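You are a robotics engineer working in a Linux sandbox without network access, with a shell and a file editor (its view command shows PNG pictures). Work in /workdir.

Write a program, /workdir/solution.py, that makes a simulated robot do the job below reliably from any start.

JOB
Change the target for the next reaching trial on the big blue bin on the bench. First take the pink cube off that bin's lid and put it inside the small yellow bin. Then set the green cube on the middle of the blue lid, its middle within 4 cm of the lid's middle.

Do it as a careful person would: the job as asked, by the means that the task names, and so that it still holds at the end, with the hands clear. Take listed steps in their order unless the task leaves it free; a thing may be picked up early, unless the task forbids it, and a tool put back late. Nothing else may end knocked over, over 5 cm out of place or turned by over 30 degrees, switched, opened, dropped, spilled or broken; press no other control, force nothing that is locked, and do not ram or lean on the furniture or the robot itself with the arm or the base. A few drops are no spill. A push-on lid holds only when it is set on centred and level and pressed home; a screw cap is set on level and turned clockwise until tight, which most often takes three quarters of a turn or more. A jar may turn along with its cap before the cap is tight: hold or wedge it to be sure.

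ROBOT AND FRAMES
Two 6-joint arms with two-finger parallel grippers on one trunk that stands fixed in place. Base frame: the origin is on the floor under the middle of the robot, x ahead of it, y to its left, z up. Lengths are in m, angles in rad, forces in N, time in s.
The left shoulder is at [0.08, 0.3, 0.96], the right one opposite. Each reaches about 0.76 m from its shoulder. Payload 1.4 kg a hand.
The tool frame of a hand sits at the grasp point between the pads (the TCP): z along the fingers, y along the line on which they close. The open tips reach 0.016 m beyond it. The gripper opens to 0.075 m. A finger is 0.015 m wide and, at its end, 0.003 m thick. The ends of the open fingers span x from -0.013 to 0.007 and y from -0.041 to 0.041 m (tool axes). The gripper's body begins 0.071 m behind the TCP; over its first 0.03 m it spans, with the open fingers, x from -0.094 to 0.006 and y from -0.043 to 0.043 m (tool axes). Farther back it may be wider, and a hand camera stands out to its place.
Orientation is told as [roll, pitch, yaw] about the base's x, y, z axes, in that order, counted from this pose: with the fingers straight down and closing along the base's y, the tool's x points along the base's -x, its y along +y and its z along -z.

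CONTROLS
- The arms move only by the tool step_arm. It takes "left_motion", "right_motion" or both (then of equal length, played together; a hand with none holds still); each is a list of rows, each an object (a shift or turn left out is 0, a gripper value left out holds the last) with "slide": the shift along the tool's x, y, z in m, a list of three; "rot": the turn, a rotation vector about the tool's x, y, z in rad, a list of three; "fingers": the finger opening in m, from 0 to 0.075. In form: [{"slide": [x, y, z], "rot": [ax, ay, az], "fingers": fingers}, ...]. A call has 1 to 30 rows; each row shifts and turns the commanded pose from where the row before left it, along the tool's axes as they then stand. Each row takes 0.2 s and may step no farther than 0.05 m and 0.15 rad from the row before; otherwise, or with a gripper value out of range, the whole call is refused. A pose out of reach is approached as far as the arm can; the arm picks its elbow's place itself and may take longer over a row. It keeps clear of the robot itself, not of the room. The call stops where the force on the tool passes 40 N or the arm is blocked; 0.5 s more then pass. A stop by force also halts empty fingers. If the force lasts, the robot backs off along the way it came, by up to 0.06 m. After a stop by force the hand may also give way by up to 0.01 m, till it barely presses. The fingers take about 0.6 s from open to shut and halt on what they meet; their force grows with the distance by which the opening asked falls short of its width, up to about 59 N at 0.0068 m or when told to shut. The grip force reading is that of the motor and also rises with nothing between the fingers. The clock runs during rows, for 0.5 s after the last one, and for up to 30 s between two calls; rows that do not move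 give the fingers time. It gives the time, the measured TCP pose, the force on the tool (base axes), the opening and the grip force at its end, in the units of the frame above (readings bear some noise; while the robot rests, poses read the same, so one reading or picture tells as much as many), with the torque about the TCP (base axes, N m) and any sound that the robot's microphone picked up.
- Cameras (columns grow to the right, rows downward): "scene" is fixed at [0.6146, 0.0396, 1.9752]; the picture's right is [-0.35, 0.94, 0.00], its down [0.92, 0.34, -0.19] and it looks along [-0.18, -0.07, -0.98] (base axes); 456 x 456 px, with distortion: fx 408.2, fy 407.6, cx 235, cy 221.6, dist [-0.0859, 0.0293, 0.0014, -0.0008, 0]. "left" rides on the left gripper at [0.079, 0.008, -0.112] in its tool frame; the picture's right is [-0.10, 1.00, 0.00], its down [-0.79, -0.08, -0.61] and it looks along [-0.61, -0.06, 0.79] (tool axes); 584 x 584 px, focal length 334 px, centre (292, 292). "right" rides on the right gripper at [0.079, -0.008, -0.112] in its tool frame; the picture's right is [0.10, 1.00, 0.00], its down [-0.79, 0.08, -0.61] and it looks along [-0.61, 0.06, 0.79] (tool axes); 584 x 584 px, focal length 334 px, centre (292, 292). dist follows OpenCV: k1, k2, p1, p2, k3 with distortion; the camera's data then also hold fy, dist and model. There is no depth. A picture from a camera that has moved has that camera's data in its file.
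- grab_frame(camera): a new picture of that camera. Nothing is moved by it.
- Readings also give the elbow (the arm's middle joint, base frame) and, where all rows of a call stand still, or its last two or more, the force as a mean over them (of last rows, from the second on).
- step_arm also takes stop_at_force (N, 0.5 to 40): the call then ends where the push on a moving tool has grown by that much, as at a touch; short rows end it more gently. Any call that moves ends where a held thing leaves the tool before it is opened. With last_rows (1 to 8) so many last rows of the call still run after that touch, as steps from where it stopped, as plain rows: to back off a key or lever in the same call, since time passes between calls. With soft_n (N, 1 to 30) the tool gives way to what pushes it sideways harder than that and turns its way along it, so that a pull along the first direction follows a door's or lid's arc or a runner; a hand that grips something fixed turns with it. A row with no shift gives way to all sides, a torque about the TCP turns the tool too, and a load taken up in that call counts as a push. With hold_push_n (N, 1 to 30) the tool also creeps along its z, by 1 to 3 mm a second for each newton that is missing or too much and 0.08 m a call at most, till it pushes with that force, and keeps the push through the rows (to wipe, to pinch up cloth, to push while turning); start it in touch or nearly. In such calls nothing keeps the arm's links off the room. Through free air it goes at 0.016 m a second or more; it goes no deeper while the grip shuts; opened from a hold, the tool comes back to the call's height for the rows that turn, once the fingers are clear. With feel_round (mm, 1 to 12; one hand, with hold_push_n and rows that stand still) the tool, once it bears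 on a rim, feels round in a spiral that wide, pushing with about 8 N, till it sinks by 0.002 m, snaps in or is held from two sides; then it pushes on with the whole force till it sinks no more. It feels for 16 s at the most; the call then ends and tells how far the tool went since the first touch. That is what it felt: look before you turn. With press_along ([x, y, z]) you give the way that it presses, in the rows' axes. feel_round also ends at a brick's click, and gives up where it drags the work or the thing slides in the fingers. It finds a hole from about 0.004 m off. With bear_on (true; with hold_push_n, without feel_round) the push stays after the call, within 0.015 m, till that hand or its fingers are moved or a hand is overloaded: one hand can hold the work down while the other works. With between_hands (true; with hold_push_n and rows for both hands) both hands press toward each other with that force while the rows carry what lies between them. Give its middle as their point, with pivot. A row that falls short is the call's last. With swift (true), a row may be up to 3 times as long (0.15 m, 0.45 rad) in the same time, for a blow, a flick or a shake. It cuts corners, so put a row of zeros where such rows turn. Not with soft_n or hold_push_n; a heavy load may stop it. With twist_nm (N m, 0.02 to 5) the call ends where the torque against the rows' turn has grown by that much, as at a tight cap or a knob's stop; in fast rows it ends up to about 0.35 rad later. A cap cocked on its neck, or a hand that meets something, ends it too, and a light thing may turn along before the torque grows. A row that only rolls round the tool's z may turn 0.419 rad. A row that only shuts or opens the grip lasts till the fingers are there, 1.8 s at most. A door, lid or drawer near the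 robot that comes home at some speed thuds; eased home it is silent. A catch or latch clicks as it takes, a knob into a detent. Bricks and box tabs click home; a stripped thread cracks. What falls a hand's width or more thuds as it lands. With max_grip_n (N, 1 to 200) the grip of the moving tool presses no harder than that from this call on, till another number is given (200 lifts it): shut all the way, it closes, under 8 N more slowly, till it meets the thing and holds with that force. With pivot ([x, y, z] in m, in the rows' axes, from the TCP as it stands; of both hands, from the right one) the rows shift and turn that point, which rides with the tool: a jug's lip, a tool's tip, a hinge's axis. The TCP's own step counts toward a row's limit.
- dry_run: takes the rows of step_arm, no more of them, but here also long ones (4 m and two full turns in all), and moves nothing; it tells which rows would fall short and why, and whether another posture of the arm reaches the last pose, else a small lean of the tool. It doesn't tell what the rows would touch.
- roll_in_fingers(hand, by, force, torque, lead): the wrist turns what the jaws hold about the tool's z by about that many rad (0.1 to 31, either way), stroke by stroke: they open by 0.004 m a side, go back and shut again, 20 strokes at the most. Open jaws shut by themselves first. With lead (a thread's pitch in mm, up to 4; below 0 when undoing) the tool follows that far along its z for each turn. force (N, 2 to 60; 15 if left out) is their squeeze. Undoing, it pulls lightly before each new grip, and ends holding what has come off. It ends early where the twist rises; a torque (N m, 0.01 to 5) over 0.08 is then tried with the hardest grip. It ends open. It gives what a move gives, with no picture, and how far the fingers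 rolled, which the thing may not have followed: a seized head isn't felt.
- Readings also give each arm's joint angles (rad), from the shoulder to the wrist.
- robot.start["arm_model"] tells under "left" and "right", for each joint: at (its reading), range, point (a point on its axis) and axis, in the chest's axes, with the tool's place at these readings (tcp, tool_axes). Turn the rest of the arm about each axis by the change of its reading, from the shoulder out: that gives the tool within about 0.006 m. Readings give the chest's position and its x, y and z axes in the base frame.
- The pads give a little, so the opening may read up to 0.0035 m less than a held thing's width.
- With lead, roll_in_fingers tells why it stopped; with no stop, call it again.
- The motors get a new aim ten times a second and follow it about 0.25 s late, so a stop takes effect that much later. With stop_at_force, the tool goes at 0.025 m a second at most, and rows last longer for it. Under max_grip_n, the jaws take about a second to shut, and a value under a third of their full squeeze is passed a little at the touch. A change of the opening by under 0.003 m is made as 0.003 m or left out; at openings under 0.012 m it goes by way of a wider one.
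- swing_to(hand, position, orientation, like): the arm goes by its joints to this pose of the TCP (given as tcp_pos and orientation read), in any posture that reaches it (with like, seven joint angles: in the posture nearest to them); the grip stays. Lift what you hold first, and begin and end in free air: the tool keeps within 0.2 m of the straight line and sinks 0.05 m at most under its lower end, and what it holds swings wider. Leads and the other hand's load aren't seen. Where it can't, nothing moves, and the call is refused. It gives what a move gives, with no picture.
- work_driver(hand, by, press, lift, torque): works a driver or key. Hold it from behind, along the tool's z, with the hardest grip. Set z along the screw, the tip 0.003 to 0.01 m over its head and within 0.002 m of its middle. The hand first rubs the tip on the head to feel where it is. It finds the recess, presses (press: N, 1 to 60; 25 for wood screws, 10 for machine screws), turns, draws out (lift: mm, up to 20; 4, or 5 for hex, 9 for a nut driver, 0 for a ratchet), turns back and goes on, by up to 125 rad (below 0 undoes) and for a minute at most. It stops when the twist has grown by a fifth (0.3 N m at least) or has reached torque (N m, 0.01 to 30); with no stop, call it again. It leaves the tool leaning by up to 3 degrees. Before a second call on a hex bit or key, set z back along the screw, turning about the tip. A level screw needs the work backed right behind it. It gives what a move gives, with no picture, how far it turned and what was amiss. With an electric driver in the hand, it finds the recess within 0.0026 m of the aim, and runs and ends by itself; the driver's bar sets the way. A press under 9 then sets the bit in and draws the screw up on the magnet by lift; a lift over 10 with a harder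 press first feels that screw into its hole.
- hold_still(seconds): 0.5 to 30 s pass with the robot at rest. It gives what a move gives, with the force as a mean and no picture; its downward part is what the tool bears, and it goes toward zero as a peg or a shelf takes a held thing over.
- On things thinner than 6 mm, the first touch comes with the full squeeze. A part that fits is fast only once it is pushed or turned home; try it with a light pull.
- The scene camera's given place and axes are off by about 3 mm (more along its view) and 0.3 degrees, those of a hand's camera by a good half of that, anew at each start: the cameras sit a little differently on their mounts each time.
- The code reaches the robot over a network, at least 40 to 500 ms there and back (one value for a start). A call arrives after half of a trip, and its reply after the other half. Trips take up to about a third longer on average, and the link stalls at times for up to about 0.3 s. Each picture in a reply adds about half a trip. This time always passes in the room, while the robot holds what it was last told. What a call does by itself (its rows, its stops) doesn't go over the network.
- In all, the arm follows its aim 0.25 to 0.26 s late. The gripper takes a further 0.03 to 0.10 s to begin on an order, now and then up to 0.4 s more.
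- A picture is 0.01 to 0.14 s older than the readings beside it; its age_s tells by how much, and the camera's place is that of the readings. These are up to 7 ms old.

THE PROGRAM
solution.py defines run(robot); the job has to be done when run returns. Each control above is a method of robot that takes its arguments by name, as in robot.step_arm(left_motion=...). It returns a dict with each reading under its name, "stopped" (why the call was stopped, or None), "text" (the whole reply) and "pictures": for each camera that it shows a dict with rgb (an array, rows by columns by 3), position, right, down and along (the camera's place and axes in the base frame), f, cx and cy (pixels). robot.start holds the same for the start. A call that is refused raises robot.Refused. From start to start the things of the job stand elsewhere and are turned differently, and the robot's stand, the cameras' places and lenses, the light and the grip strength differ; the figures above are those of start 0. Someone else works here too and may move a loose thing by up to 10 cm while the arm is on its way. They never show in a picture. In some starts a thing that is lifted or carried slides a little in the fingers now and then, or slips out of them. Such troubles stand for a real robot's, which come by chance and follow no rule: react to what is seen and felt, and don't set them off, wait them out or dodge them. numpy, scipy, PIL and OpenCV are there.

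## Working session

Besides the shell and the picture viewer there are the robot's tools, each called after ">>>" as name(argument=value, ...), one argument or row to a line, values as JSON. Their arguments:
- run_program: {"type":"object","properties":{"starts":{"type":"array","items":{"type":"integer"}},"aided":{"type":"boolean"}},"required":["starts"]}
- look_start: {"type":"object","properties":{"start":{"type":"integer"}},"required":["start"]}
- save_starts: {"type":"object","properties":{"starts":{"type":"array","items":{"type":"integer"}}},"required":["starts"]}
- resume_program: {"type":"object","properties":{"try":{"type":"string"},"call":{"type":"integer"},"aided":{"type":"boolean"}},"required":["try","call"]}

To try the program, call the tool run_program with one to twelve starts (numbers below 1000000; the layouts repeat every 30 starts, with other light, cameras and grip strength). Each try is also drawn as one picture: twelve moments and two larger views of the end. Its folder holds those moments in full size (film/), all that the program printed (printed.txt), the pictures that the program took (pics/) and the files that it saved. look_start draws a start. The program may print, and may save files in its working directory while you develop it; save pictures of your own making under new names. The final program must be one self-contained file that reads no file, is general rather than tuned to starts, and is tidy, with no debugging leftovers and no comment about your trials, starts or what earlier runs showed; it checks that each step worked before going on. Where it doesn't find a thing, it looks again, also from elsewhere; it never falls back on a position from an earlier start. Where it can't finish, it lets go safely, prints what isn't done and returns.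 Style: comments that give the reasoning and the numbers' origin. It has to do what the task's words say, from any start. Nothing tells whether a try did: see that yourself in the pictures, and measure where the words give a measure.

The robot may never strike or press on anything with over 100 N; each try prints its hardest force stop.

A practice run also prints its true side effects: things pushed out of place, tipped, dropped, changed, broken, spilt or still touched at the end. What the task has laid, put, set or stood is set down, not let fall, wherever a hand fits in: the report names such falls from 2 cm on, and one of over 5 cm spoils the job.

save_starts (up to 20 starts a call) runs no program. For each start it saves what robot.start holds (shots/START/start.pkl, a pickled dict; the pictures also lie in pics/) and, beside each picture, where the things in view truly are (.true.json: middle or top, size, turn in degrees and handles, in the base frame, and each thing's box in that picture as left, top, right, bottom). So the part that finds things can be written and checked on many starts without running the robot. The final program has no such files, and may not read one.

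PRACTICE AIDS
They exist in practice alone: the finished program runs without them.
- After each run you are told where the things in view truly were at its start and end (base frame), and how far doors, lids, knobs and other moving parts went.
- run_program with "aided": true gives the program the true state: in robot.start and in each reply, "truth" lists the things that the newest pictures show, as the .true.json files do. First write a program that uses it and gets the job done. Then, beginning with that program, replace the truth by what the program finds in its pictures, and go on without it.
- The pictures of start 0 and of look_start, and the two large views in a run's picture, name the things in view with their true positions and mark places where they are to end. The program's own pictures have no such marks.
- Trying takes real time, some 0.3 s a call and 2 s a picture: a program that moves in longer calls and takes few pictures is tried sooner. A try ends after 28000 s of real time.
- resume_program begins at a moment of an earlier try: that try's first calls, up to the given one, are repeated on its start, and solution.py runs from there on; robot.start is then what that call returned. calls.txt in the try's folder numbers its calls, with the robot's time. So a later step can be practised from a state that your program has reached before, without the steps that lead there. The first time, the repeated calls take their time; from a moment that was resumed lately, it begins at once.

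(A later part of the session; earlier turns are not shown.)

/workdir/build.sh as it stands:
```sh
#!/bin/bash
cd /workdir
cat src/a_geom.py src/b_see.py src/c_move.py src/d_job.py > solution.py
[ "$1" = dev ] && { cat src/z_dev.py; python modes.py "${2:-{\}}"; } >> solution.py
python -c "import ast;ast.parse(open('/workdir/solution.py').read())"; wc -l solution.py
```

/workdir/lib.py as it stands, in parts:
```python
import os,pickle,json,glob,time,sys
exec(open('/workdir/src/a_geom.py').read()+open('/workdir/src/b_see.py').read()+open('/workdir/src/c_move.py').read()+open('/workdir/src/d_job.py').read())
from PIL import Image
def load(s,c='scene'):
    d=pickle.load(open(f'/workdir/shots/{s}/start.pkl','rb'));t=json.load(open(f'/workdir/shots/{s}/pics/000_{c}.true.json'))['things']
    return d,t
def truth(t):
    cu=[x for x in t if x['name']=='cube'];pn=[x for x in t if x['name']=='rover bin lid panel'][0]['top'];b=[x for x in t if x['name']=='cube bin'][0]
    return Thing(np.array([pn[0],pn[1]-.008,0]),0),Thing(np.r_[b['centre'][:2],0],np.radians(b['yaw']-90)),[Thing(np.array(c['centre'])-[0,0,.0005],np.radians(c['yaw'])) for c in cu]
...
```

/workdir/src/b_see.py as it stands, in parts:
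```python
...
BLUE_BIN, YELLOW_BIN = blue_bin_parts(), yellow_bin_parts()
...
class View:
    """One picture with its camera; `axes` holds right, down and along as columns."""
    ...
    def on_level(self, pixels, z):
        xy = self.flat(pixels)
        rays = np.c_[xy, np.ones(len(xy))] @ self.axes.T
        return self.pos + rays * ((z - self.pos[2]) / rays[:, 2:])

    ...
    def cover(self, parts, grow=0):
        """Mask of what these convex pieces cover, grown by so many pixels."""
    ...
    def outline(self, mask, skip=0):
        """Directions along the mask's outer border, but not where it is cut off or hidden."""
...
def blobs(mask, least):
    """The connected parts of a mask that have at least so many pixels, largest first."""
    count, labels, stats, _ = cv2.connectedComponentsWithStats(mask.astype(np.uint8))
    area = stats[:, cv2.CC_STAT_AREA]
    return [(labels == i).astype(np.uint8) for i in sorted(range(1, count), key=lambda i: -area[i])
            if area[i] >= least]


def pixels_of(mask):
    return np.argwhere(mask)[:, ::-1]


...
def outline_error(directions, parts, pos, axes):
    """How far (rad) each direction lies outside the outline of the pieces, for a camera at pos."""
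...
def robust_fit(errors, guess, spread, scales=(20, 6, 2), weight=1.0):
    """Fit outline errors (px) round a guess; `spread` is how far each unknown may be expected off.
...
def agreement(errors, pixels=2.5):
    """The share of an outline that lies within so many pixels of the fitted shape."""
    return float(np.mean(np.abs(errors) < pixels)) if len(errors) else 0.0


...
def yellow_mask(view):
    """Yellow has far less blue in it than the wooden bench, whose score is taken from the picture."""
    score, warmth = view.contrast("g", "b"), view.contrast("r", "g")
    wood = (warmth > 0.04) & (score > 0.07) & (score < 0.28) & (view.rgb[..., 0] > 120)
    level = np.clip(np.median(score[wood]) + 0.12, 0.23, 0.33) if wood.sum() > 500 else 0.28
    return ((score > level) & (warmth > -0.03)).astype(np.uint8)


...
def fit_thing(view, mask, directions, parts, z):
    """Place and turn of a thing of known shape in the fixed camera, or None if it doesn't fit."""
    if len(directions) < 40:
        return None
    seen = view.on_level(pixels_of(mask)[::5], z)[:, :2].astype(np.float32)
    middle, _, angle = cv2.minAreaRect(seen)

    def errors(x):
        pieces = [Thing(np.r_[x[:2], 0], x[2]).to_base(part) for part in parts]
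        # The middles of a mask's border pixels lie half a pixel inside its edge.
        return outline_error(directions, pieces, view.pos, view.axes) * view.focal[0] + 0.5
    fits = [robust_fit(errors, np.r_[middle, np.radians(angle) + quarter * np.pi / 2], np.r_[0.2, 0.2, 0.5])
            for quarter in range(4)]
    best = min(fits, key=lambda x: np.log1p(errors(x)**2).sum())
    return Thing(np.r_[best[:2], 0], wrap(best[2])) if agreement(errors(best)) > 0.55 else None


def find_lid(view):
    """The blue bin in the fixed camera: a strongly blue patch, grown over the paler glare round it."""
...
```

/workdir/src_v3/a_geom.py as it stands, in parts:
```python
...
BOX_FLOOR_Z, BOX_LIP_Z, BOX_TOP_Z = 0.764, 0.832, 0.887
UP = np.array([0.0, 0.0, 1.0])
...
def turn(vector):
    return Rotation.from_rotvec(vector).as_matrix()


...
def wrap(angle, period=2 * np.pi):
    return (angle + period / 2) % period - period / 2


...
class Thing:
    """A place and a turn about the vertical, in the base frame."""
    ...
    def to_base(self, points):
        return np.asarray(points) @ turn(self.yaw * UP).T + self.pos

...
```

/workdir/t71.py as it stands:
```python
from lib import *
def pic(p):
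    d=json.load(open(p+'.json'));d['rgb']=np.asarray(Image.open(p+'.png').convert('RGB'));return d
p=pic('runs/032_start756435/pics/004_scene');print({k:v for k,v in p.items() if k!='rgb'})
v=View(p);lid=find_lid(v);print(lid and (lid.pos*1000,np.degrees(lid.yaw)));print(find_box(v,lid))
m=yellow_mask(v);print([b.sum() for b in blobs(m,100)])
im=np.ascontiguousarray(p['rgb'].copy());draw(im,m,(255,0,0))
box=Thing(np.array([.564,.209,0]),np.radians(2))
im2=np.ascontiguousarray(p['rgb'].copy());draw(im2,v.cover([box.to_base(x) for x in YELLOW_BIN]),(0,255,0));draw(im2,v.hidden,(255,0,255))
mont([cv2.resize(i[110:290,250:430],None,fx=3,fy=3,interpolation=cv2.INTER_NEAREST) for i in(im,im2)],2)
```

View /tmp/a.png

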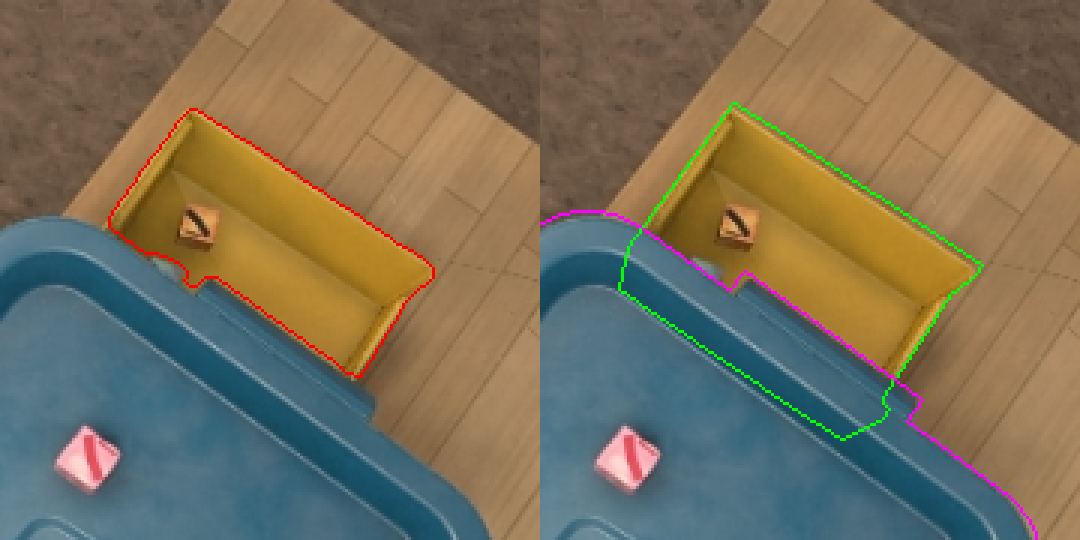

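```bash
cd /workdir && cat >> t71.py <<'EOF'
mask=blobs(m,400)[0];dirs=v.outline(mask);print(len(dirs))
seen=v.on_level(pixels_of(mask)[::5],BOX_LIP_Z)[:,:2].astype(np.float32);middle,_,angle=cv2.minAreaRect(seen);print(middle,angle)
def errors(x):
    return outline_error(dirs,[Thing(np.r_[x[:2],0],x[2]).to_base(p) for p in YELLOW_BIN],v.pos,v.axes)*v.focal[0]+.5
for g in [np.r_[middle,np.radians(angle)+q*np.pi/2] for q in range(4)]+[np.r_[.564,.209,np.radians(2)]]:
    for sc in [(20,6,2),(6,2)]:
        x=robust_fit(errors,g,np.r_[.2,.2,.5],sc);print(sc,x[:2]*1000,round(np.degrees(x[2])),round(agreement(errors(x)),2),round(np.log1p(errors(x)**2).sum()))
EOF
python t71.py | tail -12; cat t59.py
```

```text
171
(0.5617513656616211, 0.23949496448040009) 2.8612637519836426
(20, 6, 2) [562.7 251.8] 0 0.46 423
(6, 2) [562.7 251.8] 0 0.46 421
(20, 6, 2) [599.7 191. ] 91 0.53 509
(6, 2) [574.1 224.7] 137 0.23 560
(20, 6, 2) [556.3 251.4] 182 0.47 405
(6, 2) [556.3 251.5] 182 0.46 405
(20, 6, 2) [600.5 166.3] 272 0.54 500
(6, 2) [580.2 207.1] 273 0.08 744
(20, 6, 2) [563.9 206.9] 2 0.91 144
(6, 2) [563.9 206.9] 2 0.91 144
# scene perception over all shots; caches lid/box
from lib import *
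import multiprocessing as mp
def one(s):
    d,t=load(s);T,Bx,C=truth(t);job=Job(FakeRobot(d));w=job.world
    ok=job.read_scene(d['pictures']['scene'])
    top=sorted([c for c in C if c.pos[2]>1],key=lambda c:-c.pos[1])
    tr=dict(pink=T.pos+[-.06,.17,0],green=T.pos+[-.09,-.05,0])
    r=dict(s=s,lid=None if w.lid is None else np.r_[(w.lid.pos-T.pos)[:2]*1e3,np.degrees(wrap(w.lid.yaw,np.pi))],
      box=None if w.box is None else np.r_[(w.box.pos-Bx.pos)[:2]*1e3,np.degrees(wrap(w.box.yaw-Bx.yaw,np.pi))])
    for c in ('pink','green'):
        x=w.cubes[c] if w.lid and job.spot(c) else None
        r[c]=None if x is None else (x.pos-tr[c])[:2]*1e3
    return r
if __name__=='__main__':
    S=sorted(int(x) for x in os.listdir('shots') if x.isdigit())
    R=mp.Pool(2).map(one,S);pickle.dump(R,open('/tmp/t59.pkl','wb'))
    for k in ('lid','box','pink','green'):
        e=np.array([np.linalg.norm(r[k][:2]) for r in R if r[k] is not None])
        print(k,len(R),'none',[r['s'] for r in R if r[k] is None],'pct',np.percentile(e,[50,90,99]),'bad',[(r['s'],r[k].round().tolist()) for r in R if r[k] is not None and (np.linalg.norm(r[k][:2])>(15 if k!='box' else 20) or len(r[k])>2 and abs(r[k][2])>4)])
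```

```bash
cd /workdir && rm -rf src_v4 && cp -r src src_v4 && cat > t72.py <<'EOF'
# scene fits: agreement of right and wrong fits, also with more of the yellow bin hidden
from lib import *
import multiprocessing as mp
def pic(p):
    d=json.load(open(p+'.json'));d['rgb']=np.asarray(Image.open(p+'.png').convert('RGB'));return d
def fits(view,mask,dirs,parts,z,asides):
    seen=view.on_level(pixels_of(mask)[::5],z)[:,:2].astype(np.float32);middle,_,angle=cv2.minAreaRect(seen)
    def errors(x):
        return outline_error(dirs,[Thing(np.r_[x[:2],0],x[2]).to_base(p) for p in parts],view.pos,view.axes)*view.focal[0]+.5
    out=[]
    for a in asides:
        for q in range(4):
            yaw=np.radians(angle)+q*np.pi/2
            x=robust_fit(errors,np.r_[middle+a*np.array([-np.sin(yaw),np.cos(yaw)]),yaw],np.r_[.2,.2,.5]);e=errors(x)
            out.append((a,*x,np.log1p(e**2).sum(),agreement(e)))
    return np.array(out)
def one(a):
    s,p=a;T,Bx,C=truth(load(s%30)[1]);v=View(pic(p));lid=find_lid(v);R=[]
    if lid is None: return R
    h0=v.cover([lid.to_base(part) for part in BLUE_BIN],1);ym=yellow_mask(v)
    whole=v.cover([Bx.to_base(x) for x in YELLOW_BIN])
    for more in (0,0.05,0.09):
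        l2=Thing(lid.pos+[0,more,0],lid.yaw);v.hidden=h0|v.cover([l2.to_base(part) for part in BLUE_BIN],1)
        hid=(whole&v.hidden).sum()/max(whole.sum(),1)
        if more and hid<.15: continue
        b=blobs(ym>(v.hidden if more else 0),400)
        if not b: continue
        b=max(b[:3],key=lambda m:(m&whole).sum());d=v.outline(b)
        if len(d)<40: continue
        t0=time.process_time();F=fits(v,b,d,YELLOW_BIN,BOX_LIP_Z,(0,-.04,.04))
        R.append(dict(s=s,p=p,more=more,hid=hid,F=F,true=np.r_[Bx.pos[:2],Bx.yaw],t=time.process_time()-t0))
    return R
if __name__=='__main__':
    P={}
    for s in os.listdir('shots'):
        if s.isdigit(): P[int(s)]=f'shots/{s}/pics/000_scene'
    for r in sorted(glob.glob('runs/0*_start*')):
        f=sorted(glob.glob(r+'/pics/*_scene.png'))
        s=int(r.split('start')[1])
        if len(f)>1 and s not in P: P[s]=f[1][:-4]
    print(len(P));R=sum(mp.Pool(2).map(one,sorted(P.items()),4),[]);pickle.dump(R,open('/tmp/t72.pkl','wb'))
EOF
export OMP_NUM_THREADS=1 OPENBLAS_NUM_THREADS=1; time python t72.py
```

```text
317
real	4m39.856s
user	8m53.653s
sys	0m1.585s
```

```bash
cd /workdir && cat > t73.py <<'EOF'
from lib import *
R=pickle.load(open('/tmp/t72.pkl','rb'));np.set_printoptions(precision=2)
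print('time of 12 fits',np.mean([r['t'] for r in R]))
for more in (0,.05,.09):
    Q=[r for r in R if r['more']==more];print('more',more,len(Q),'hidden pct',np.percentile([r['hid'] for r in Q],[50,90,99,100]))
    for name,n in (('old',4),('new',12)):
        good,bad=[],[]
        for r in Q:
            F=r['F'][:n];b=F[np.argmin(F[:,4])];t=r['true']
            ok=np.hypot(*(b[1:3]-t[:2]))<.02 and abs(wrap(b[3]-t[2],np.pi))<.1
            (good if ok else bad).append((b[5],r['s'],round(r['hid'],2),round(np.hypot(*(b[1:3]-t[:2]))*1e3),round(np.degrees(wrap(b[3]-t[2],np.pi)))))
        print(' ',name,'good',len(good),'agreement',np.percentile([g[0] for g in good],[0,1,5,50]),'bad',len(bad),'accepted',sum(b[0]>.55 for b in bad),[(round(float(b[0]),2),b[1],float(b[2]),*b[3:]) for b in sorted(bad)[::-1][:6]])
EOF
python t73.py
```

```text
time of 12 fits 0.7133408478369903
more 0 317 hidden pct [0.   0.14 0.38 0.46]
  old good 309 agreement [0.38 0.62 0.67 0.94] bad 8 accepted 1 [(0.62, 1114, 0.11, 25, 7), (0.47, 756435, 0.35, 43, 0), (0.45, 1151, 0.01, 55, 3), (0.38, 7, 0.0, 45, -89), (0.38, 1003, 0.0, 22, 11), (0.37, 1147, 0.0, 36, -90)]
  new good 314 agreement [0.38 0.48 0.66 0.94] bad 3 accepted 1 [(0.62, 1114, 0.11, 25, 7), (0.4, 1151, 0.01, 21, 20), (0.38, 1003, 0.0, 22, 11)]
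more 0.05 119 hidden pct [0.34 0.59 0.72 0.77]
  old good 104 agreement [0.61 0.65 0.7  0.9 ] bad 15 accepted 3 [(0.72, 252101, 0.59, 62, 89), (0.69, 1024, 0.51, 9, 6), (0.55, 1114, 0.37, 25, 11), (0.51, 1084, 0.41, 54, 0), (0.46, 1005, 0.33, 30, -1), (0.45, 678906, 0.53, 48, -1)]
  new good 116 agreement [0.61 0.66 0.71 0.91] bad 3 accepted 2 [(0.69, 1024, 0.51, 10, 6), (0.61, 1114, 0.37, 25, 8), (0.4, 96, 0.28, 15, 83)]
more 0.09 202 hidden pct [0.45 0.75 0.92 0.94]
  old good 142 agreement [0.44 0.47 0.64 0.9 ] bad 60 accepted 12 [(1.0, 109, 0.9, 56, 89), (1.0, 45, 0.89, 60, 89), (0.82, 1101, 0.74, 60, 90), (0.74, 43, 0.57, 47, -90), (0.73, 71, 0.32, 74, 5), (0.66, 38, 0.6, 48, -90)]
  new good 175 agreement [0.44 0.48 0.63 0.89] bad 27 accepted 8 [(1.0, 109, 0.9, 56, 89), (1.0, 45, 0.89, 60, 89), (0.73, 71, 0.32, 54, -80), (0.65, 20, 0.33, 19, 7), (0.65, 22, 0.35, 1, 6), (0.59, 1151, 0.36, 55, -70)]
```

```bash
cd /workdir && export OMP_NUM_THREADS=1 OPENBLAS_NUM_THREADS=1 && echo BEFORE && python t59.py && python - <<'EOF'
p='/workdir/src/b_see.py';s=open(p).read()
old='''    fits = [robust_fit(errors, np.r_[middle, np.radians(angle) + quarter * np.pi / 2], np.r_[0.2, 0.2, 0.5])
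            for quarter in range(4)]
'''
new='''    # Where half of the yellow bin is hidden, its middle lies 4 cm beside that of the part that shows.
    fits = [robust_fit(errors, np.r_[middle + aside * turn(yaw * UP)[:2, 1], yaw], np.r_[0.2, 0.2, 0.5])
            for yaw in np.radians(angle + np.arange(0, 360, 90)) for aside in (0, -0.04, 0.04)]
'''
assert s.count(old)==1;open(p,'w').write(s.replace(old,new))
EOF
echo AFTER; time python t59.py; python t71.py | sed -n 2,3p
```

```text
BEFORE
lid 253 none [] pct [ 4.9  9.  14.9] bad [(14, [-15.0, -9.0, 0.0]), (60, [15.0, -6.0, 0.0]), (1022, [10.0, -13.0, 0.0])]
box 253 none [7, 1003, 1027, 1118, 1144, 1147, 1151] pct [ 5.7 10.1 17.9] bad [(1114, [1.0, -25.0, 7.0])]
pink 253 none [] pct [ 4.3  8.3 11.5] bad [(14, [-14.0, -5.0])]
green 253 none [1008, 1014, 1059, 1090, 1132, 678906] pct [ 4.5  8.4 12.7] bad [(14, [-14.0, -6.0])]
AFTER
lid 253 none [] pct [ 4.9  9.  14.9] bad [(14, [-15.0, -9.0, 0.0]), (60, [15.0, -6.0, 0.0]), (1022, [10.0, -13.0, 0.0])]
box 253 none [7, 1003, 1027, 1118, 1147, 1151] pct [ 5.7 10.1 17.9] bad [(1114, [1.0, -25.0, 7.0])]
pink 253 none [] pct [ 4.3  8.3 11.5] bad [(14, [-14.0, -5.0])]
green 253 none [1008, 1014, 1059, 1090, 1132, 678906] pct [ 4.5  8.4 12.7] bad [(14, [-14.0, -6.0])]
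(array([ 609.6, -203.8,    0. ]), np.float64(-179.73903597128938))
Thing(pos=array([0.6, 0.2, 0. ]), yaw=np.float64(0.03181680021337696))
real	2m41.867s
user	5m8.159s
sys	0m3.618s
```

```bash
cd /workdir && ./build.sh && awk 'length>120' solution.py | wc -l && diff solution_clean_v4.py solution.py; cp solution.py solution_clean_v5.py
```

```text
1390 solution.py
0
383,384c383,385
<     fits = [robust_fit(errors, np.r_[middle, np.radians(angle) + quarter * np.pi / 2], np.r_[0.2, 0.2, 0.5])
<             for quarter in range(4)]
---
>     # Where half of the yellow bin is hidden, its middle lies 4 cm beside that of the part that shows.
>     fits = [robust_fit(errors, np.r_[middle + aside * turn(yaw * UP)[:2, 1], yaw], np.r_[0.2, 0.2, 0.5])
>             for yaw in np.radians(angle + np.arange(0, 360, 90)) for aside in (0, -0.04, 0.04)]
```

>>> run_program(
  starts=[756435,486819,911741,680096,700558,496275,913012,215440,725135,584694,75020],
)

```text
start 756435: the program ran to its end; ended at 161 s after 63 calls; force stops 0; side effects: none; picture: runs/034_start756435/film.png
truly, at the start (base frame, m): cube middle [0.55, -0.03, 1.054], turned 0.0 degrees; cube bin middle [0.564, 0.209, 0.822], turned 92.0 degrees; cube middle [0.52, -0.25, 1.054], turned 0.0 degrees; rover bin lid panel top [0.61, -0.192, 1.035], turned 0.0 degrees; cube middle [0.503, 0.237, 0.779], turned -157.0 degrees; cube middle [0.505, 0.177, 0.779], turned -168.0 degrees; cube middle [0.565, 0.179, 0.779], turned 170.0 degrees
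truly, at the end (base frame, m): cube middle [0.627, 0.209, 0.779], turned 85.0 degrees; cube bin middle [0.564, 0.209, 0.822], turned 92.0 degrees; cube middle [0.606, -0.204, 1.05], turned 4.0 degrees; rover bin lid panel top [0.61, -0.192, 1.035], turned 0.0 degrees; rover bin lid middle [0.61, -0.2, 1.049], turned 0.0 degrees
Done: the pink cube is in the yellow bin and the green one on the middle of the lid.

start 486819: the program ran to its end; ended at 154 s after 64 calls; force stops 0; side effects: none; picture: runs/034_start486819/film.png
truly, at the start (base frame, m): cube middle [0.55, -0.08, 1.054], turned 0.0 degrees; cube bin middle [0.545, 0.331, 0.822], turned 109.0 degrees; cube middle [0.52, -0.3, 1.054], turned 0.0 degrees; rover bin lid panel top [0.61, -0.242, 1.035], turned 0.0 degrees; cube middle [0.478, 0.339, 0.779], turned -140.0 degrees; cube middle [0.498, 0.283, 0.779], turned -151.0 degrees; cube middle [0.555, 0.303, 0.779], turned -173.0 degrees; rover bin lid middle [0.61, -0.25, 1.049], turned 0.0 degrees; rover bin middle [0.61, -0.25, 0.91], turned 0.0 degrees
truly, at the end (base frame, m): cube middle [0.603, 0.354, 0.779], turned 100.0 degrees; cube bin middle [0.545, 0.331, 0.822], turned 109.0 degrees; cube middle [0.608, -0.254, 1.05], turned 6.0 degrees; rover bin lid panel top [0.61, -0.242, 1.035], turned 0.0 degrees; rover bin lid middle [0.61, -0.25, 1.049], turned 0.0 degrees; cube middle [0.478, 0.339, 0.779], turned -140.0 degrees; cube middle [0.498, 0.283, 0.779], turned -151.0 degrees
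Done: the pink cube is in the yellow bin and the green one on the middle of the lid.

start 911741: the program ran to its end; ended at 132 s after 51 calls; force stops 0; side effects: none; picture: runs/034_start911741/film.png
truly, at the start (base frame, m): cube middle [0.55, 0.02, 1.054], turned 0.0 degrees; cube bin middle [0.546, 0.287, 0.822], turned 73.0 degrees; cube middle [0.52, -0.2, 1.054], turned 0.0 degrees; rover bin lid panel top [0.61, -0.142, 1.035], turned 0.0 degrees; cube middle [0.48, 0.275, 0.779], turned 173.0 degrees; cube middle [0.497, 0.333, 0.779], turned -176.0 degrees; cube middle [0.537, 0.258, 0.779], turned 151.0 degrees
truly, at the end (base frame, m): cube middle [0.605, 0.272, 0.779], turned -20.0 degrees; cube bin middle [0.546, 0.287, 0.822], turned 73.0 degrees; cube middle [0.599, -0.158, 1.05], turned 24.0 degrees; rover bin lid panel top [0.61, -0.142, 1.035], turned 0.0 degrees; cube middle [0.497, 0.333, 0.779], turned -176.0 degrees; cube middle [0.48, 0.275, 0.779], turned 173.0 degrees
Done: the pink cube is in the yellow bin and the green one on the middle of the lid.

start 680096: the program ran to its end; ended at 155 s after 62 calls; force stops 0; side effects: none; picture: runs/034_start680096/film.png
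truly, at the start (base frame, m): cube middle [0.55, -0.03, 1.054], turned 0.0 degrees; cube bin middle [0.538, 0.355, 0.822], turned 87.0 degrees; cube middle [0.52, -0.25, 1.054], turned 0.0 degrees; rover bin lid panel top [0.61, -0.192, 1.035], turned 0.0 degrees; cube middle [0.477, 0.328, 0.779], turned -173.0 degrees; cube middle [0.479, 0.388, 0.779], turned -162.0 degrees; cube middle [0.537, 0.325, 0.779], turned 165.0 degrees
truly, at the end (base frame, m): cube middle [0.603, 0.35, 0.779], turned 77.0 degrees; cube bin middle [0.538, 0.355, 0.822], turned 88.0 degrees; cube middle [0.607, -0.205, 1.05], turned 10.0 degrees; rover bin lid panel top [0.61, -0.192, 1.035], turned 0.0 degrees; cube middle [0.479, 0.388, 0.779], turned -161.0 degrees; cube middle [0.477, 0.328, 0.779], turned -172.0 degrees; rover bin lid middle [0.61, -0.2, 1.049], turned 0.0 degrees
Done: the pink cube is in the yellow bin and the green one on the middle of the lid.

start 700558: the program ran to its end; ended at 157 s after 60 calls; force stops 0; side effects: none; picture: runs/034_start700558/film.png
truly, at the start (base frame, m): cube middle [0.55, -0.03, 1.054], turned 0.0 degrees; cube bin middle [0.528, 0.276, 0.822], turned 117.0 degrees; cube middle [0.52, -0.25, 1.054], turned 0.0 degrees; rover bin lid panel top [0.61, -0.192, 1.035], turned 0.0 degrees; cube middle [0.461, 0.275, 0.779], turned -132.0 degrees; cube middle [0.488, 0.222, 0.779], turned -143.0 degrees; cube middle [0.542, 0.249, 0.779], turned -165.0 degrees
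truly, at the end (base frame, m): cube middle [0.585, 0.305, 0.779], turned 110.0 degrees; cube bin middle [0.528, 0.276, 0.822], turned 117.0 degrees; cube middle [0.608, -0.2, 1.05], turned 3.0 degrees; rover bin lid panel top [0.61, -0.192, 1.035], turned 0.0 degrees; cube middle [0.461, 0.275, 0.779], turned -132.0 degrees; rover bin lid middle [0.61, -0.2, 1.049], turned 0.0 degrees
Done: the pink cube is in the yellow bin and the green one on the middle of the lid.

start 496275: the program ran to its end; ended at 162 s after 63 calls; force stops 0; side effects: none; picture: runs/034_start496275/film.png
truly, at the start (base frame, m): cube middle [0.55, -0.03, 1.054], turned 0.0 degrees; cube bin middle [0.564, 0.209, 0.822], turned 92.0 degrees; cube middle [0.52, -0.25, 1.054], turned 0.0 degrees; rover bin lid panel top [0.61, -0.192, 1.035], turned 0.0 degrees; cube middle [0.503, 0.237, 0.779], turned -157.0 degrees; cube middle [0.505, 0.177, 0.779], turned -168.0 degrees; cube middle [0.565, 0.179, 0.779], turned 170.0 degrees
truly, at the end (base frame, m): cube middle [0.625, 0.211, 0.779], turned 91.0 degrees; cube bin middle [0.564, 0.209, 0.822], turned 92.0 degrees; cube middle [0.601, -0.208, 1.05], turned 20.0 degrees; rover bin lid panel top [0.61, -0.192, 1.035], turned 0.0 degrees; rover bin lid middle [0.61, -0.2, 1.049], turned 0.0 degrees
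Done: the pink cube is in the yellow bin and the green one on the middle of the lid.

start 913012: the program ran to its end; ended at 162 s after 65 calls; force stops 0; side effects: none; picture: runs/034_start913012/film.png
truly, at the start (base frame, m): cube middle [0.5, -0.03, 1.054], turned 0.0 degrees; cube bin middle [0.512, 0.243, 0.822], turned 95.0 degrees; cube middle [0.47, -0.25, 1.054], turned 0.0 degrees; rover bin lid panel top [0.56, -0.192, 1.035], turned 0.0 degrees; cube middle [0.449, 0.267, 0.779], turned -154.0 degrees; cube middle [0.455, 0.207, 0.779], turned -165.0 degrees; cube middle [0.515, 0.213, 0.779], turned 173.0 degrees; rover bin lid middle [0.56, -0.2, 1.049], turned 0.0 degrees; rover bin middle [0.56, -0.2, 0.91], turned 0.0 degrees
truly, at the end (base frame, m): cube middle [0.575, 0.249, 0.779], turned 96.0 degrees; cube bin middle [0.512, 0.243, 0.822], turned 95.0 degrees; cube middle [0.561, -0.205, 1.05], turned 6.0 degrees; rover bin lid panel top [0.56, -0.192, 1.035], turned 0.0 degrees; rover bin lid middle [0.56, -0.2, 1.049], turned 0.0 degrees; cube middle [0.449, 0.267, 0.779], turned -154.0 degrees; rover bin middle [0.56, -0.2, 0.91], turned 0.0 degrees
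Done: the pink cube is in the yellow bin and the green one on the middle of the lid.

start 215440: the program ran to its end; ended at 157 s after 62 calls; force stops 0; side effects: none; picture: runs/034_start215440/film.png
truly, at the start (base frame, m): cube middle [0.55, -0.03, 1.054], turned 0.0 degrees; cube bin middle [0.54, 0.352, 0.822], turned 101.0 degrees; cube middle [0.52, -0.25, 1.054], turned 0.0 degrees; rover bin lid panel top [0.61, -0.192, 1.035], turned 0.0 degrees; cube middle [0.487, 0.311, 0.779], turned -159.0 degrees; cube middle [0.475, 0.369, 0.779], turned -148.0 degrees; cube middle [0.546, 0.323, 0.779], turned 179.0 degrees
truly, at the end (base frame, m): cube middle [0.609, 0.366, 0.779], turned 95.0 degrees; cube bin middle [0.54, 0.352, 0.822], turned 101.0 degrees; cube middle [0.608, -0.201, 1.05], turned 15.0 degrees; rover bin lid panel top [0.61, -0.192, 1.035], turned 0.0 degrees; cube middle [0.475, 0.369, 0.779], turned -148.0 degrees; rover bin lid middle [0.61, -0.2, 1.049], turned 0.0 degrees; cube middle [0.487, 0.311, 0.779], turned -159.0 degrees
Done: the pink cube is in the yellow bin and the green one on the middle of the lid.

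start 725135: the program ran to its end; ended at 162 s after 62 calls; force stops 0; side effects: none; picture: runs/034_start725135/film.png
truly, at the start (base frame, m): cube middle [0.55, -0.03, 1.054], turned 0.0 degrees; cube bin middle [0.531, 0.312, 0.822], turned 101.0 degrees; cube middle [0.52, -0.25, 1.054], turned 0.0 degrees; rover bin lid panel top [0.61, -0.192, 1.035], turned 0.0 degrees; cube middle [0.466, 0.33, 0.779], turned -148.0 degrees; cube middle [0.478, 0.271, 0.779], turned -159.0 degrees; cube middle [0.537, 0.283, 0.779], turned 179.0 degrees
truly, at the end (base frame, m): cube middle [0.592, 0.321, 0.779], turned 112.0 degrees; cube bin middle [0.531, 0.312, 0.822], turned 101.0 degrees; cube middle [0.6, -0.201, 1.05], turned 5.0 degrees; rover bin lid panel top [0.61, -0.192, 1.035], turned 0.0 degrees; cube middle [0.466, 0.33, 0.779], turned -148.0 degrees; cube middle [0.478, 0.271, 0.779], turned -159.0 degrees; rover bin lid middle [0.61, -0.2, 1.049], turned 0.0 degrees; cube middle [0.537, 0.283, 0.779], turned 179.0 degrees
Done: the pink cube is in the yellow bin and the green one on the middle of the lid.

start 584694: the program ran to its end; ended at 163 s after 61 calls; force stops 0; side effects: none; picture: runs/034_start584694/film.png
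truly, at the start (base frame, m): cube middle [0.55, -0.03, 1.054], turned 0.0 degrees; cube bin middle [0.525, 0.341, 0.822], turned 125.0 degrees; cube middle [0.52, -0.25, 1.054], turned 0.0 degrees; rover bin lid panel top [0.61, -0.192, 1.035], turned 0.0 degrees; cube middle [0.459, 0.332, 0.779], turned -124.0 degrees; cube middle [0.493, 0.282, 0.779], turned -135.0 degrees; cube middle [0.542, 0.316, 0.779], turned -157.0 degrees
truly, at the end (base frame, m): cube middle [0.577, 0.379, 0.779], turned 114.0 degrees; cube bin middle [0.525, 0.341, 0.822], turned 125.0 degrees; cube middle [0.607, -0.2, 1.05], turned -1.0 degrees; rover bin lid panel top [0.61, -0.192, 1.035], turned 0.0 degrees; cube middle [0.459, 0.332, 0.779], turned -124.0 degrees; rover bin lid middle [0.61, -0.2, 1.049], turned 0.0 degrees; cube middle [0.493, 0.282, 0.779], turned -135.0 degrees
Done: the pink cube is in the yellow bin and the green one on the middle of the lid.

start 75020: the program ran to its end; ended at 151 s after 63 calls; force stops 0; side effects: none; picture: runs/034_start75020/film.png
truly, at the start (base frame, m): cube middle [0.5, -0.03, 1.054], turned 0.0 degrees; cube bin middle [0.507, 0.304, 0.822], turned 98.0 degrees; cube middle [0.47, -0.25, 1.054], turned 0.0 degrees; rover bin lid panel top [0.56, -0.192, 1.035], turned 0.0 degrees; cube middle [0.444, 0.326, 0.779], turned -151.0 degrees; cube middle [0.452, 0.266, 0.779], turned -162.0 degrees; cube middle [0.511, 0.274, 0.779], turned 176.0 degrees; rover bin lid middle [0.56, -0.2, 1.049], turned 0.0 degrees; rover bin middle [0.56, -0.2, 0.91], turned 0.0 degrees
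truly, at the end (base frame, m): cube middle [0.568, 0.313, 0.779], turned 86.0 degrees; cube bin middle [0.507, 0.304, 0.822], turned 98.0 degrees; cube middle [0.563, -0.206, 1.05], turned 10.0 degrees; rover bin lid panel top [0.56, -0.192, 1.035], turned 0.0 degrees; rover bin lid middle [0.56, -0.2, 1.049], turned 0.0 degrees; cube middle [0.444, 0.326, 0.779], turned -151.0 degrees; cube middle [0.452, 0.266, 0.779], turned -162.0 degrees; rover bin middle [0.56, -0.2, 0.91], turned 0.0 degrees; cube middle [0.511, 0.274, 0.779], turned 176.0 degrees
Done: the pink cube is in the yellow bin and the green one on the middle of the lid.
```

>>> run_program(
  starts=[854271,182251,412898,672900,715977,294378,671376,544999,184036,617292],
)

```text
start 854271: the program ran to its end; ended at 103 s after 40 calls; force stops 0; side effects: none; picture: runs/035_start854271/film.png
truly, at the start (base frame, m): cube middle [0.55, 0.02, 1.054], turned 0.0 degrees; cube bin middle [0.552, 0.284, 0.822], turned 84.0 degrees; cube middle [0.52, -0.2, 1.054], turned 0.0 degrees; rover bin lid panel top [0.61, -0.142, 1.035], turned 0.0 degrees; cube middle [0.489, 0.26, 0.779], turned -176.0 degrees; cube middle [0.495, 0.32, 0.779], turned -165.0 degrees; cube middle [0.549, 0.254, 0.779], turned 162.0 degrees
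truly, at the end (base frame, m): cube middle [0.602, 0.266, 0.779], turned -22.0 degrees; cube bin middle [0.552, 0.284, 0.822], turned 84.0 degrees; cube middle [0.605, -0.157, 1.05], turned 18.0 degrees; rover bin lid panel top [0.61, -0.142, 1.035], turned 0.0 degrees; cube middle [0.495, 0.32, 0.779], turned -165.0 degrees
Done: the pink cube is in the yellow bin and the green one on the middle of the lid.

start 182251: the program ran to its end; ended at 158 s after 57 calls; force stops 0; side effects: none; picture: runs/035_start182251/film.png
truly, at the start (base frame, m): cube middle [0.6, -0.03, 1.054], turned 0.0 degrees; cube bin middle [0.597, 0.317, 0.822], turned 113.0 degrees; cube middle [0.57, -0.25, 1.054], turned 0.0 degrees; rover bin lid panel top [0.66, -0.192, 1.035], turned 0.0 degrees; cube middle [0.554, 0.266, 0.779], turned -147.0 degrees; cube middle [0.609, 0.289, 0.779], turned -169.0 degrees; rover bin middle [0.66, -0.2, 0.91], turned 0.0 degrees; rover bin lid middle [0.66, -0.2, 1.049], turned 0.0 degrees
truly, at the end (base frame, m): cube middle [0.653, 0.343, 0.779], turned 16.0 degrees; cube bin middle [0.597, 0.317, 0.822], turned 113.0 degrees; cube middle [0.654, -0.21, 1.05], turned 25.0 degrees; rover bin lid panel top [0.66, -0.192, 1.035], turned 0.0 degrees; cube middle [0.53, 0.321, 0.779], turned -136.0 degrees
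Done: the pink cube is in the yellow bin and the green one on the middle of the lid.

start 412898: the program ran to its end; ended at 167 s after 59 calls; force stops 0; side effects: none; picture: runs/035_start412898/film.png
truly, at the start (base frame, m): cube middle [0.6, -0.03, 1.054], turned 0.0 degrees; cube bin middle [0.591, 0.293, 0.822], turned 108.0 degrees; cube middle [0.57, -0.25, 1.054], turned 0.0 degrees; rover bin lid panel top [0.66, -0.192, 1.035], turned 0.0 degrees; cube middle [0.525, 0.303, 0.779], turned -141.0 degrees; cube middle [0.543, 0.246, 0.779], turned -152.0 degrees; cube middle [0.6, 0.264, 0.779], turned -174.0 degrees; rover bin middle [0.66, -0.2, 0.91], turned 0.0 degrees; rover bin lid middle [0.66, -0.2, 1.049], turned 0.0 degrees
truly, at the end (base frame, m): cube middle [0.65, 0.314, 0.779], turned 95.0 degrees; cube bin middle [0.591, 0.293, 0.822], turned 108.0 degrees; cube middle [0.652, -0.211, 1.05], turned 25.0 degrees; rover bin lid panel top [0.66, -0.192, 1.035], turned 0.0 degrees
Done: the pink cube is in the yellow bin and the green one on the middle of the lid.

start 672900: the program ran to its end; ended at 164 s after 66 calls; force stops 0; side effects: none; picture: runs/035_start672900/film.png
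truly, at the start (base frame, m): cube middle [0.55, -0.08, 1.054], turned 0.0 degrees; cube bin middle [0.543, 0.224, 0.822], turned 77.0 degrees; cube middle [0.52, -0.3, 1.054], turned 0.0 degrees; rover bin lid panel top [0.61, -0.242, 1.035], turned 0.0 degrees; cube middle [0.491, 0.266, 0.779], turned -172.0 degrees; cube middle [0.478, 0.208, 0.779], turned 177.0 degrees; cube middle [0.537, 0.195, 0.779], turned 155.0 degrees; rover bin lid middle [0.61, -0.25, 1.049], turned 0.0 degrees; rover bin middle [0.61, -0.25, 0.91], turned 0.0 degrees
truly, at the end (base frame, m): cube middle [0.604, 0.211, 0.779], turned 65.0 degrees; cube bin middle [0.543, 0.224, 0.822], turned 77.0 degrees; cube middle [0.606, -0.255, 1.05], turned 10.0 degrees; rover bin lid panel top [0.61, -0.242, 1.035], turned 0.0 degrees; rover bin lid middle [0.61, -0.25, 1.049], turned 0.0 degrees; rover bin middle [0.61, -0.25, 0.91], turned 0.0 degrees; cube middle [0.491, 0.266, 0.779], turned -172.0 degrees
Done: the pink cube is in the yellow bin and the green one on the middle of the lid.

start 715977: the program ran to its end; ended at 159 s after 59 calls; force stops 0; side effects: none; picture: runs/035_start715977/film.png
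truly, at the start (base frame, m): cube middle [0.6, -0.03, 1.054], turned 0.0 degrees; cube bin middle [0.601, 0.285, 0.822], turned 110.0 degrees; cube middle [0.57, -0.25, 1.054], turned 0.0 degrees; rover bin lid panel top [0.66, -0.192, 1.035], turned 0.0 degrees; cube middle [0.534, 0.293, 0.779], turned -139.0 degrees; cube middle [0.555, 0.237, 0.779], turned -150.0 degrees; cube middle [0.611, 0.257, 0.779], turned -172.0 degrees; rover bin middle [0.66, -0.2, 0.91], turned 0.0 degrees; rover bin lid middle [0.66, -0.2, 1.049], turned 0.0 degrees
truly, at the end (base frame, m): cube middle [0.662, 0.291, 0.779], turned 0.0 degrees; cube bin middle [0.602, 0.283, 0.822], turned 109.0 degrees; cube middle [0.654, -0.204, 1.05], turned 20.0 degrees; rover bin lid panel top [0.66, -0.192, 1.035], turned 0.0 degrees
Done: the pink cube is in the yellow bin and the green one on the middle of the lid.

start 294378: the program ran to its end; ended at 169 s after 67 calls; force stops 0; side effects: none; picture: runs/035_start294378/film.png
truly, at the start (base frame, m): cube middle [0.55, -0.08, 1.054], turned 0.0 degrees; cube bin middle [0.537, 0.251, 0.822], turned 102.0 degrees; cube middle [0.52, -0.3, 1.054], turned 0.0 degrees; rover bin lid panel top [0.61, -0.242, 1.035], turned 0.0 degrees; cube middle [0.472, 0.268, 0.779], turned -147.0 degrees; cube middle [0.484, 0.209, 0.779], turned -158.0 degrees; cube middle [0.543, 0.222, 0.779], turned 180.0 degrees; rover bin lid middle [0.61, -0.25, 1.049], turned 0.0 degrees; rover bin middle [0.61, -0.25, 0.91], turned 0.0 degrees
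truly, at the end (base frame, m): cube middle [0.601, 0.264, 0.779], turned 95.0 degrees; cube bin middle [0.537, 0.251, 0.822], turned 102.0 degrees; cube middle [0.61, -0.256, 1.05], turned 10.0 degrees; rover bin lid panel top [0.61, -0.242, 1.035], turned 0.0 degrees; rover bin lid middle [0.61, -0.25, 1.049], turned 0.0 degrees; cube middle [0.472, 0.268, 0.779], turned -147.0 degrees; rover bin middle [0.61, -0.25, 0.91], turned 0.0 degrees
Done: the pink cube is in the yellow bin and the green one on the middle of the lid.

start 671376: the program ran to its end; ended at 157 s after 60 calls; force stops 0; side effects: none; picture: runs/035_start671376/film.png
truly, at the start (base frame, m): cube middle [0.6, -0.03, 1.054], turned 0.0 degrees; cube bin middle [0.602, 0.239, 0.822], turned 87.0 degrees; cube middle [0.57, -0.25, 1.054], turned 0.0 degrees; rover bin lid panel top [0.66, -0.192, 1.035], turned 0.0 degrees; cube middle [0.544, 0.272, 0.779], turned -162.0 degrees; cube middle [0.54, 0.212, 0.779], turned -173.0 degrees; cube middle [0.6, 0.209, 0.779], turned 165.0 degrees; rover bin middle [0.66, -0.2, 0.91], turned 0.0 degrees; rover bin lid middle [0.66, -0.2, 1.049], turned 0.0 degrees
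truly, at the end (base frame, m): cube middle [0.658, 0.24, 0.779], turned -15.0 degrees; cube bin middle [0.602, 0.239, 0.822], turned 87.0 degrees; cube middle [0.653, -0.208, 1.05], turned 20.0 degrees; rover bin lid panel top [0.66, -0.192, 1.035], turned 0.0 degrees
Done: the pink cube is in the yellow bin and the green one on the middle of the lid.

start 544999: the program ran to its end; ended at 153 s after 61 calls; force stops 0; side effects: none; picture: runs/035_start544999/film.png
truly, at the start (base frame, m): cube middle [0.55, -0.08, 1.054], turned 0.0 degrees; cube bin middle [0.547, 0.183, 0.822], turned 78.0 degrees; cube middle [0.52, -0.3, 1.054], turned 0.0 degrees; rover bin lid panel top [0.61, -0.242, 1.035], turned 0.0 degrees; cube middle [0.495, 0.225, 0.779], turned -171.0 degrees; cube middle [0.482, 0.166, 0.779], turned 178.0 degrees; cube middle [0.541, 0.154, 0.779], turned 156.0 degrees; rover bin lid middle [0.61, -0.25, 1.049], turned 0.0 degrees
truly, at the end (base frame, m): cube middle [0.607, 0.169, 0.779], turned 75.0 degrees; cube bin middle [0.547, 0.183, 0.822], turned 78.0 degrees; cube middle [0.604, -0.259, 1.05], turned 9.0 degrees; rover bin lid panel top [0.61, -0.242, 1.035], turned 0.0 degrees; rover bin lid middle [0.61, -0.25, 1.049], turned 0.0 degrees; rover bin middle [0.61, -0.25, 0.91], turned 0.0 degrees
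Done: the pink cube is in the yellow bin and the green one on the middle of the lid.

start 184036: the program ran to its end; ended at 172 s after 62 calls; force stops 0; side effects: none; picture: runs/035_start184036/film.png
truly, at the start (base frame, m): cube middle [0.6, -0.03, 1.054], turned 0.0 degrees; cube bin middle [0.604, 0.243, 0.822], turned 84.0 degrees; cube middle [0.57, -0.25, 1.054], turned 0.0 degrees; rover bin lid panel top [0.66, -0.192, 1.035], turned 0.0 degrees; cube middle [0.548, 0.279, 0.779], turned -165.0 degrees; cube middle [0.541, 0.22, 0.779], turned -176.0 degrees; cube middle [0.601, 0.213, 0.779], turned 162.0 degrees; rover bin middle [0.66, -0.2, 0.91], turned 0.0 degrees; rover bin lid middle [0.66, -0.2, 1.049], turned 0.0 degrees
truly, at the end (base frame, m): cube middle [0.661, 0.245, 0.779], turned 21.0 degrees; cube bin middle [0.604, 0.243, 0.822], turned 84.0 degrees; cube middle [0.669, -0.207, 1.05], turned 21.0 degrees; rover bin lid panel top [0.66, -0.192, 1.035], turned 0.0 degrees
Done: the pink cube is in the yellow bin and the green one on the middle of the lid.

start 617292: the program ran to its end; ended at 616 s after 209 calls; force stops 0; side effects: none; picture: runs/035_start617292/film.png
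truly, at the start (base frame, m): cube middle [0.55, 0.02, 1.054], turned 0.0 degrees; cube bin middle [0.533, 0.367, 0.822], turned 95.0 degrees; cube middle [0.52, -0.2, 1.054], turned 0.0 degrees; rover bin lid panel top [0.61, -0.142, 1.035], turned 0.0 degrees; cube middle [0.476, 0.331, 0.779], turned -165.0 degrees; cube middle [0.47, 0.391, 0.779], turned -154.0 degrees; cube middle [0.536, 0.337, 0.779], turned 173.0 degrees
truly, at the end (base frame, m): cube middle [0.598, 0.376, 0.779], turned -1.0 degrees; cube bin middle [0.533, 0.367, 0.822], turned 95.0 degrees; cube middle [0.607, -0.153, 1.05], turned 5.0 degrees; rover bin lid panel top [0.61, -0.142, 1.035], turned 0.0 degrees; cube middle [0.47, 0.391, 0.779], turned -154.0 degrees; cube middle [0.476, 0.331, 0.779], turned -165.0 degrees
No arm reaches the pink cube.
No arm reaches the pink cube.
No arm reaches the pink cube.
No arm reaches the pink cube.
No arm reaches the pink cube.
No arm reaches the pink cube.
No arm reaches the pink cube.
No arm reaches the pink cube.
No arm reaches the pink cube.
No arm reaches the pink cube.
No arm reaches the pink cube.
No arm reaches the pink cube.
Not done: putting the pink cube into the yellow bin; setting the green cube on the lid's middle
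```

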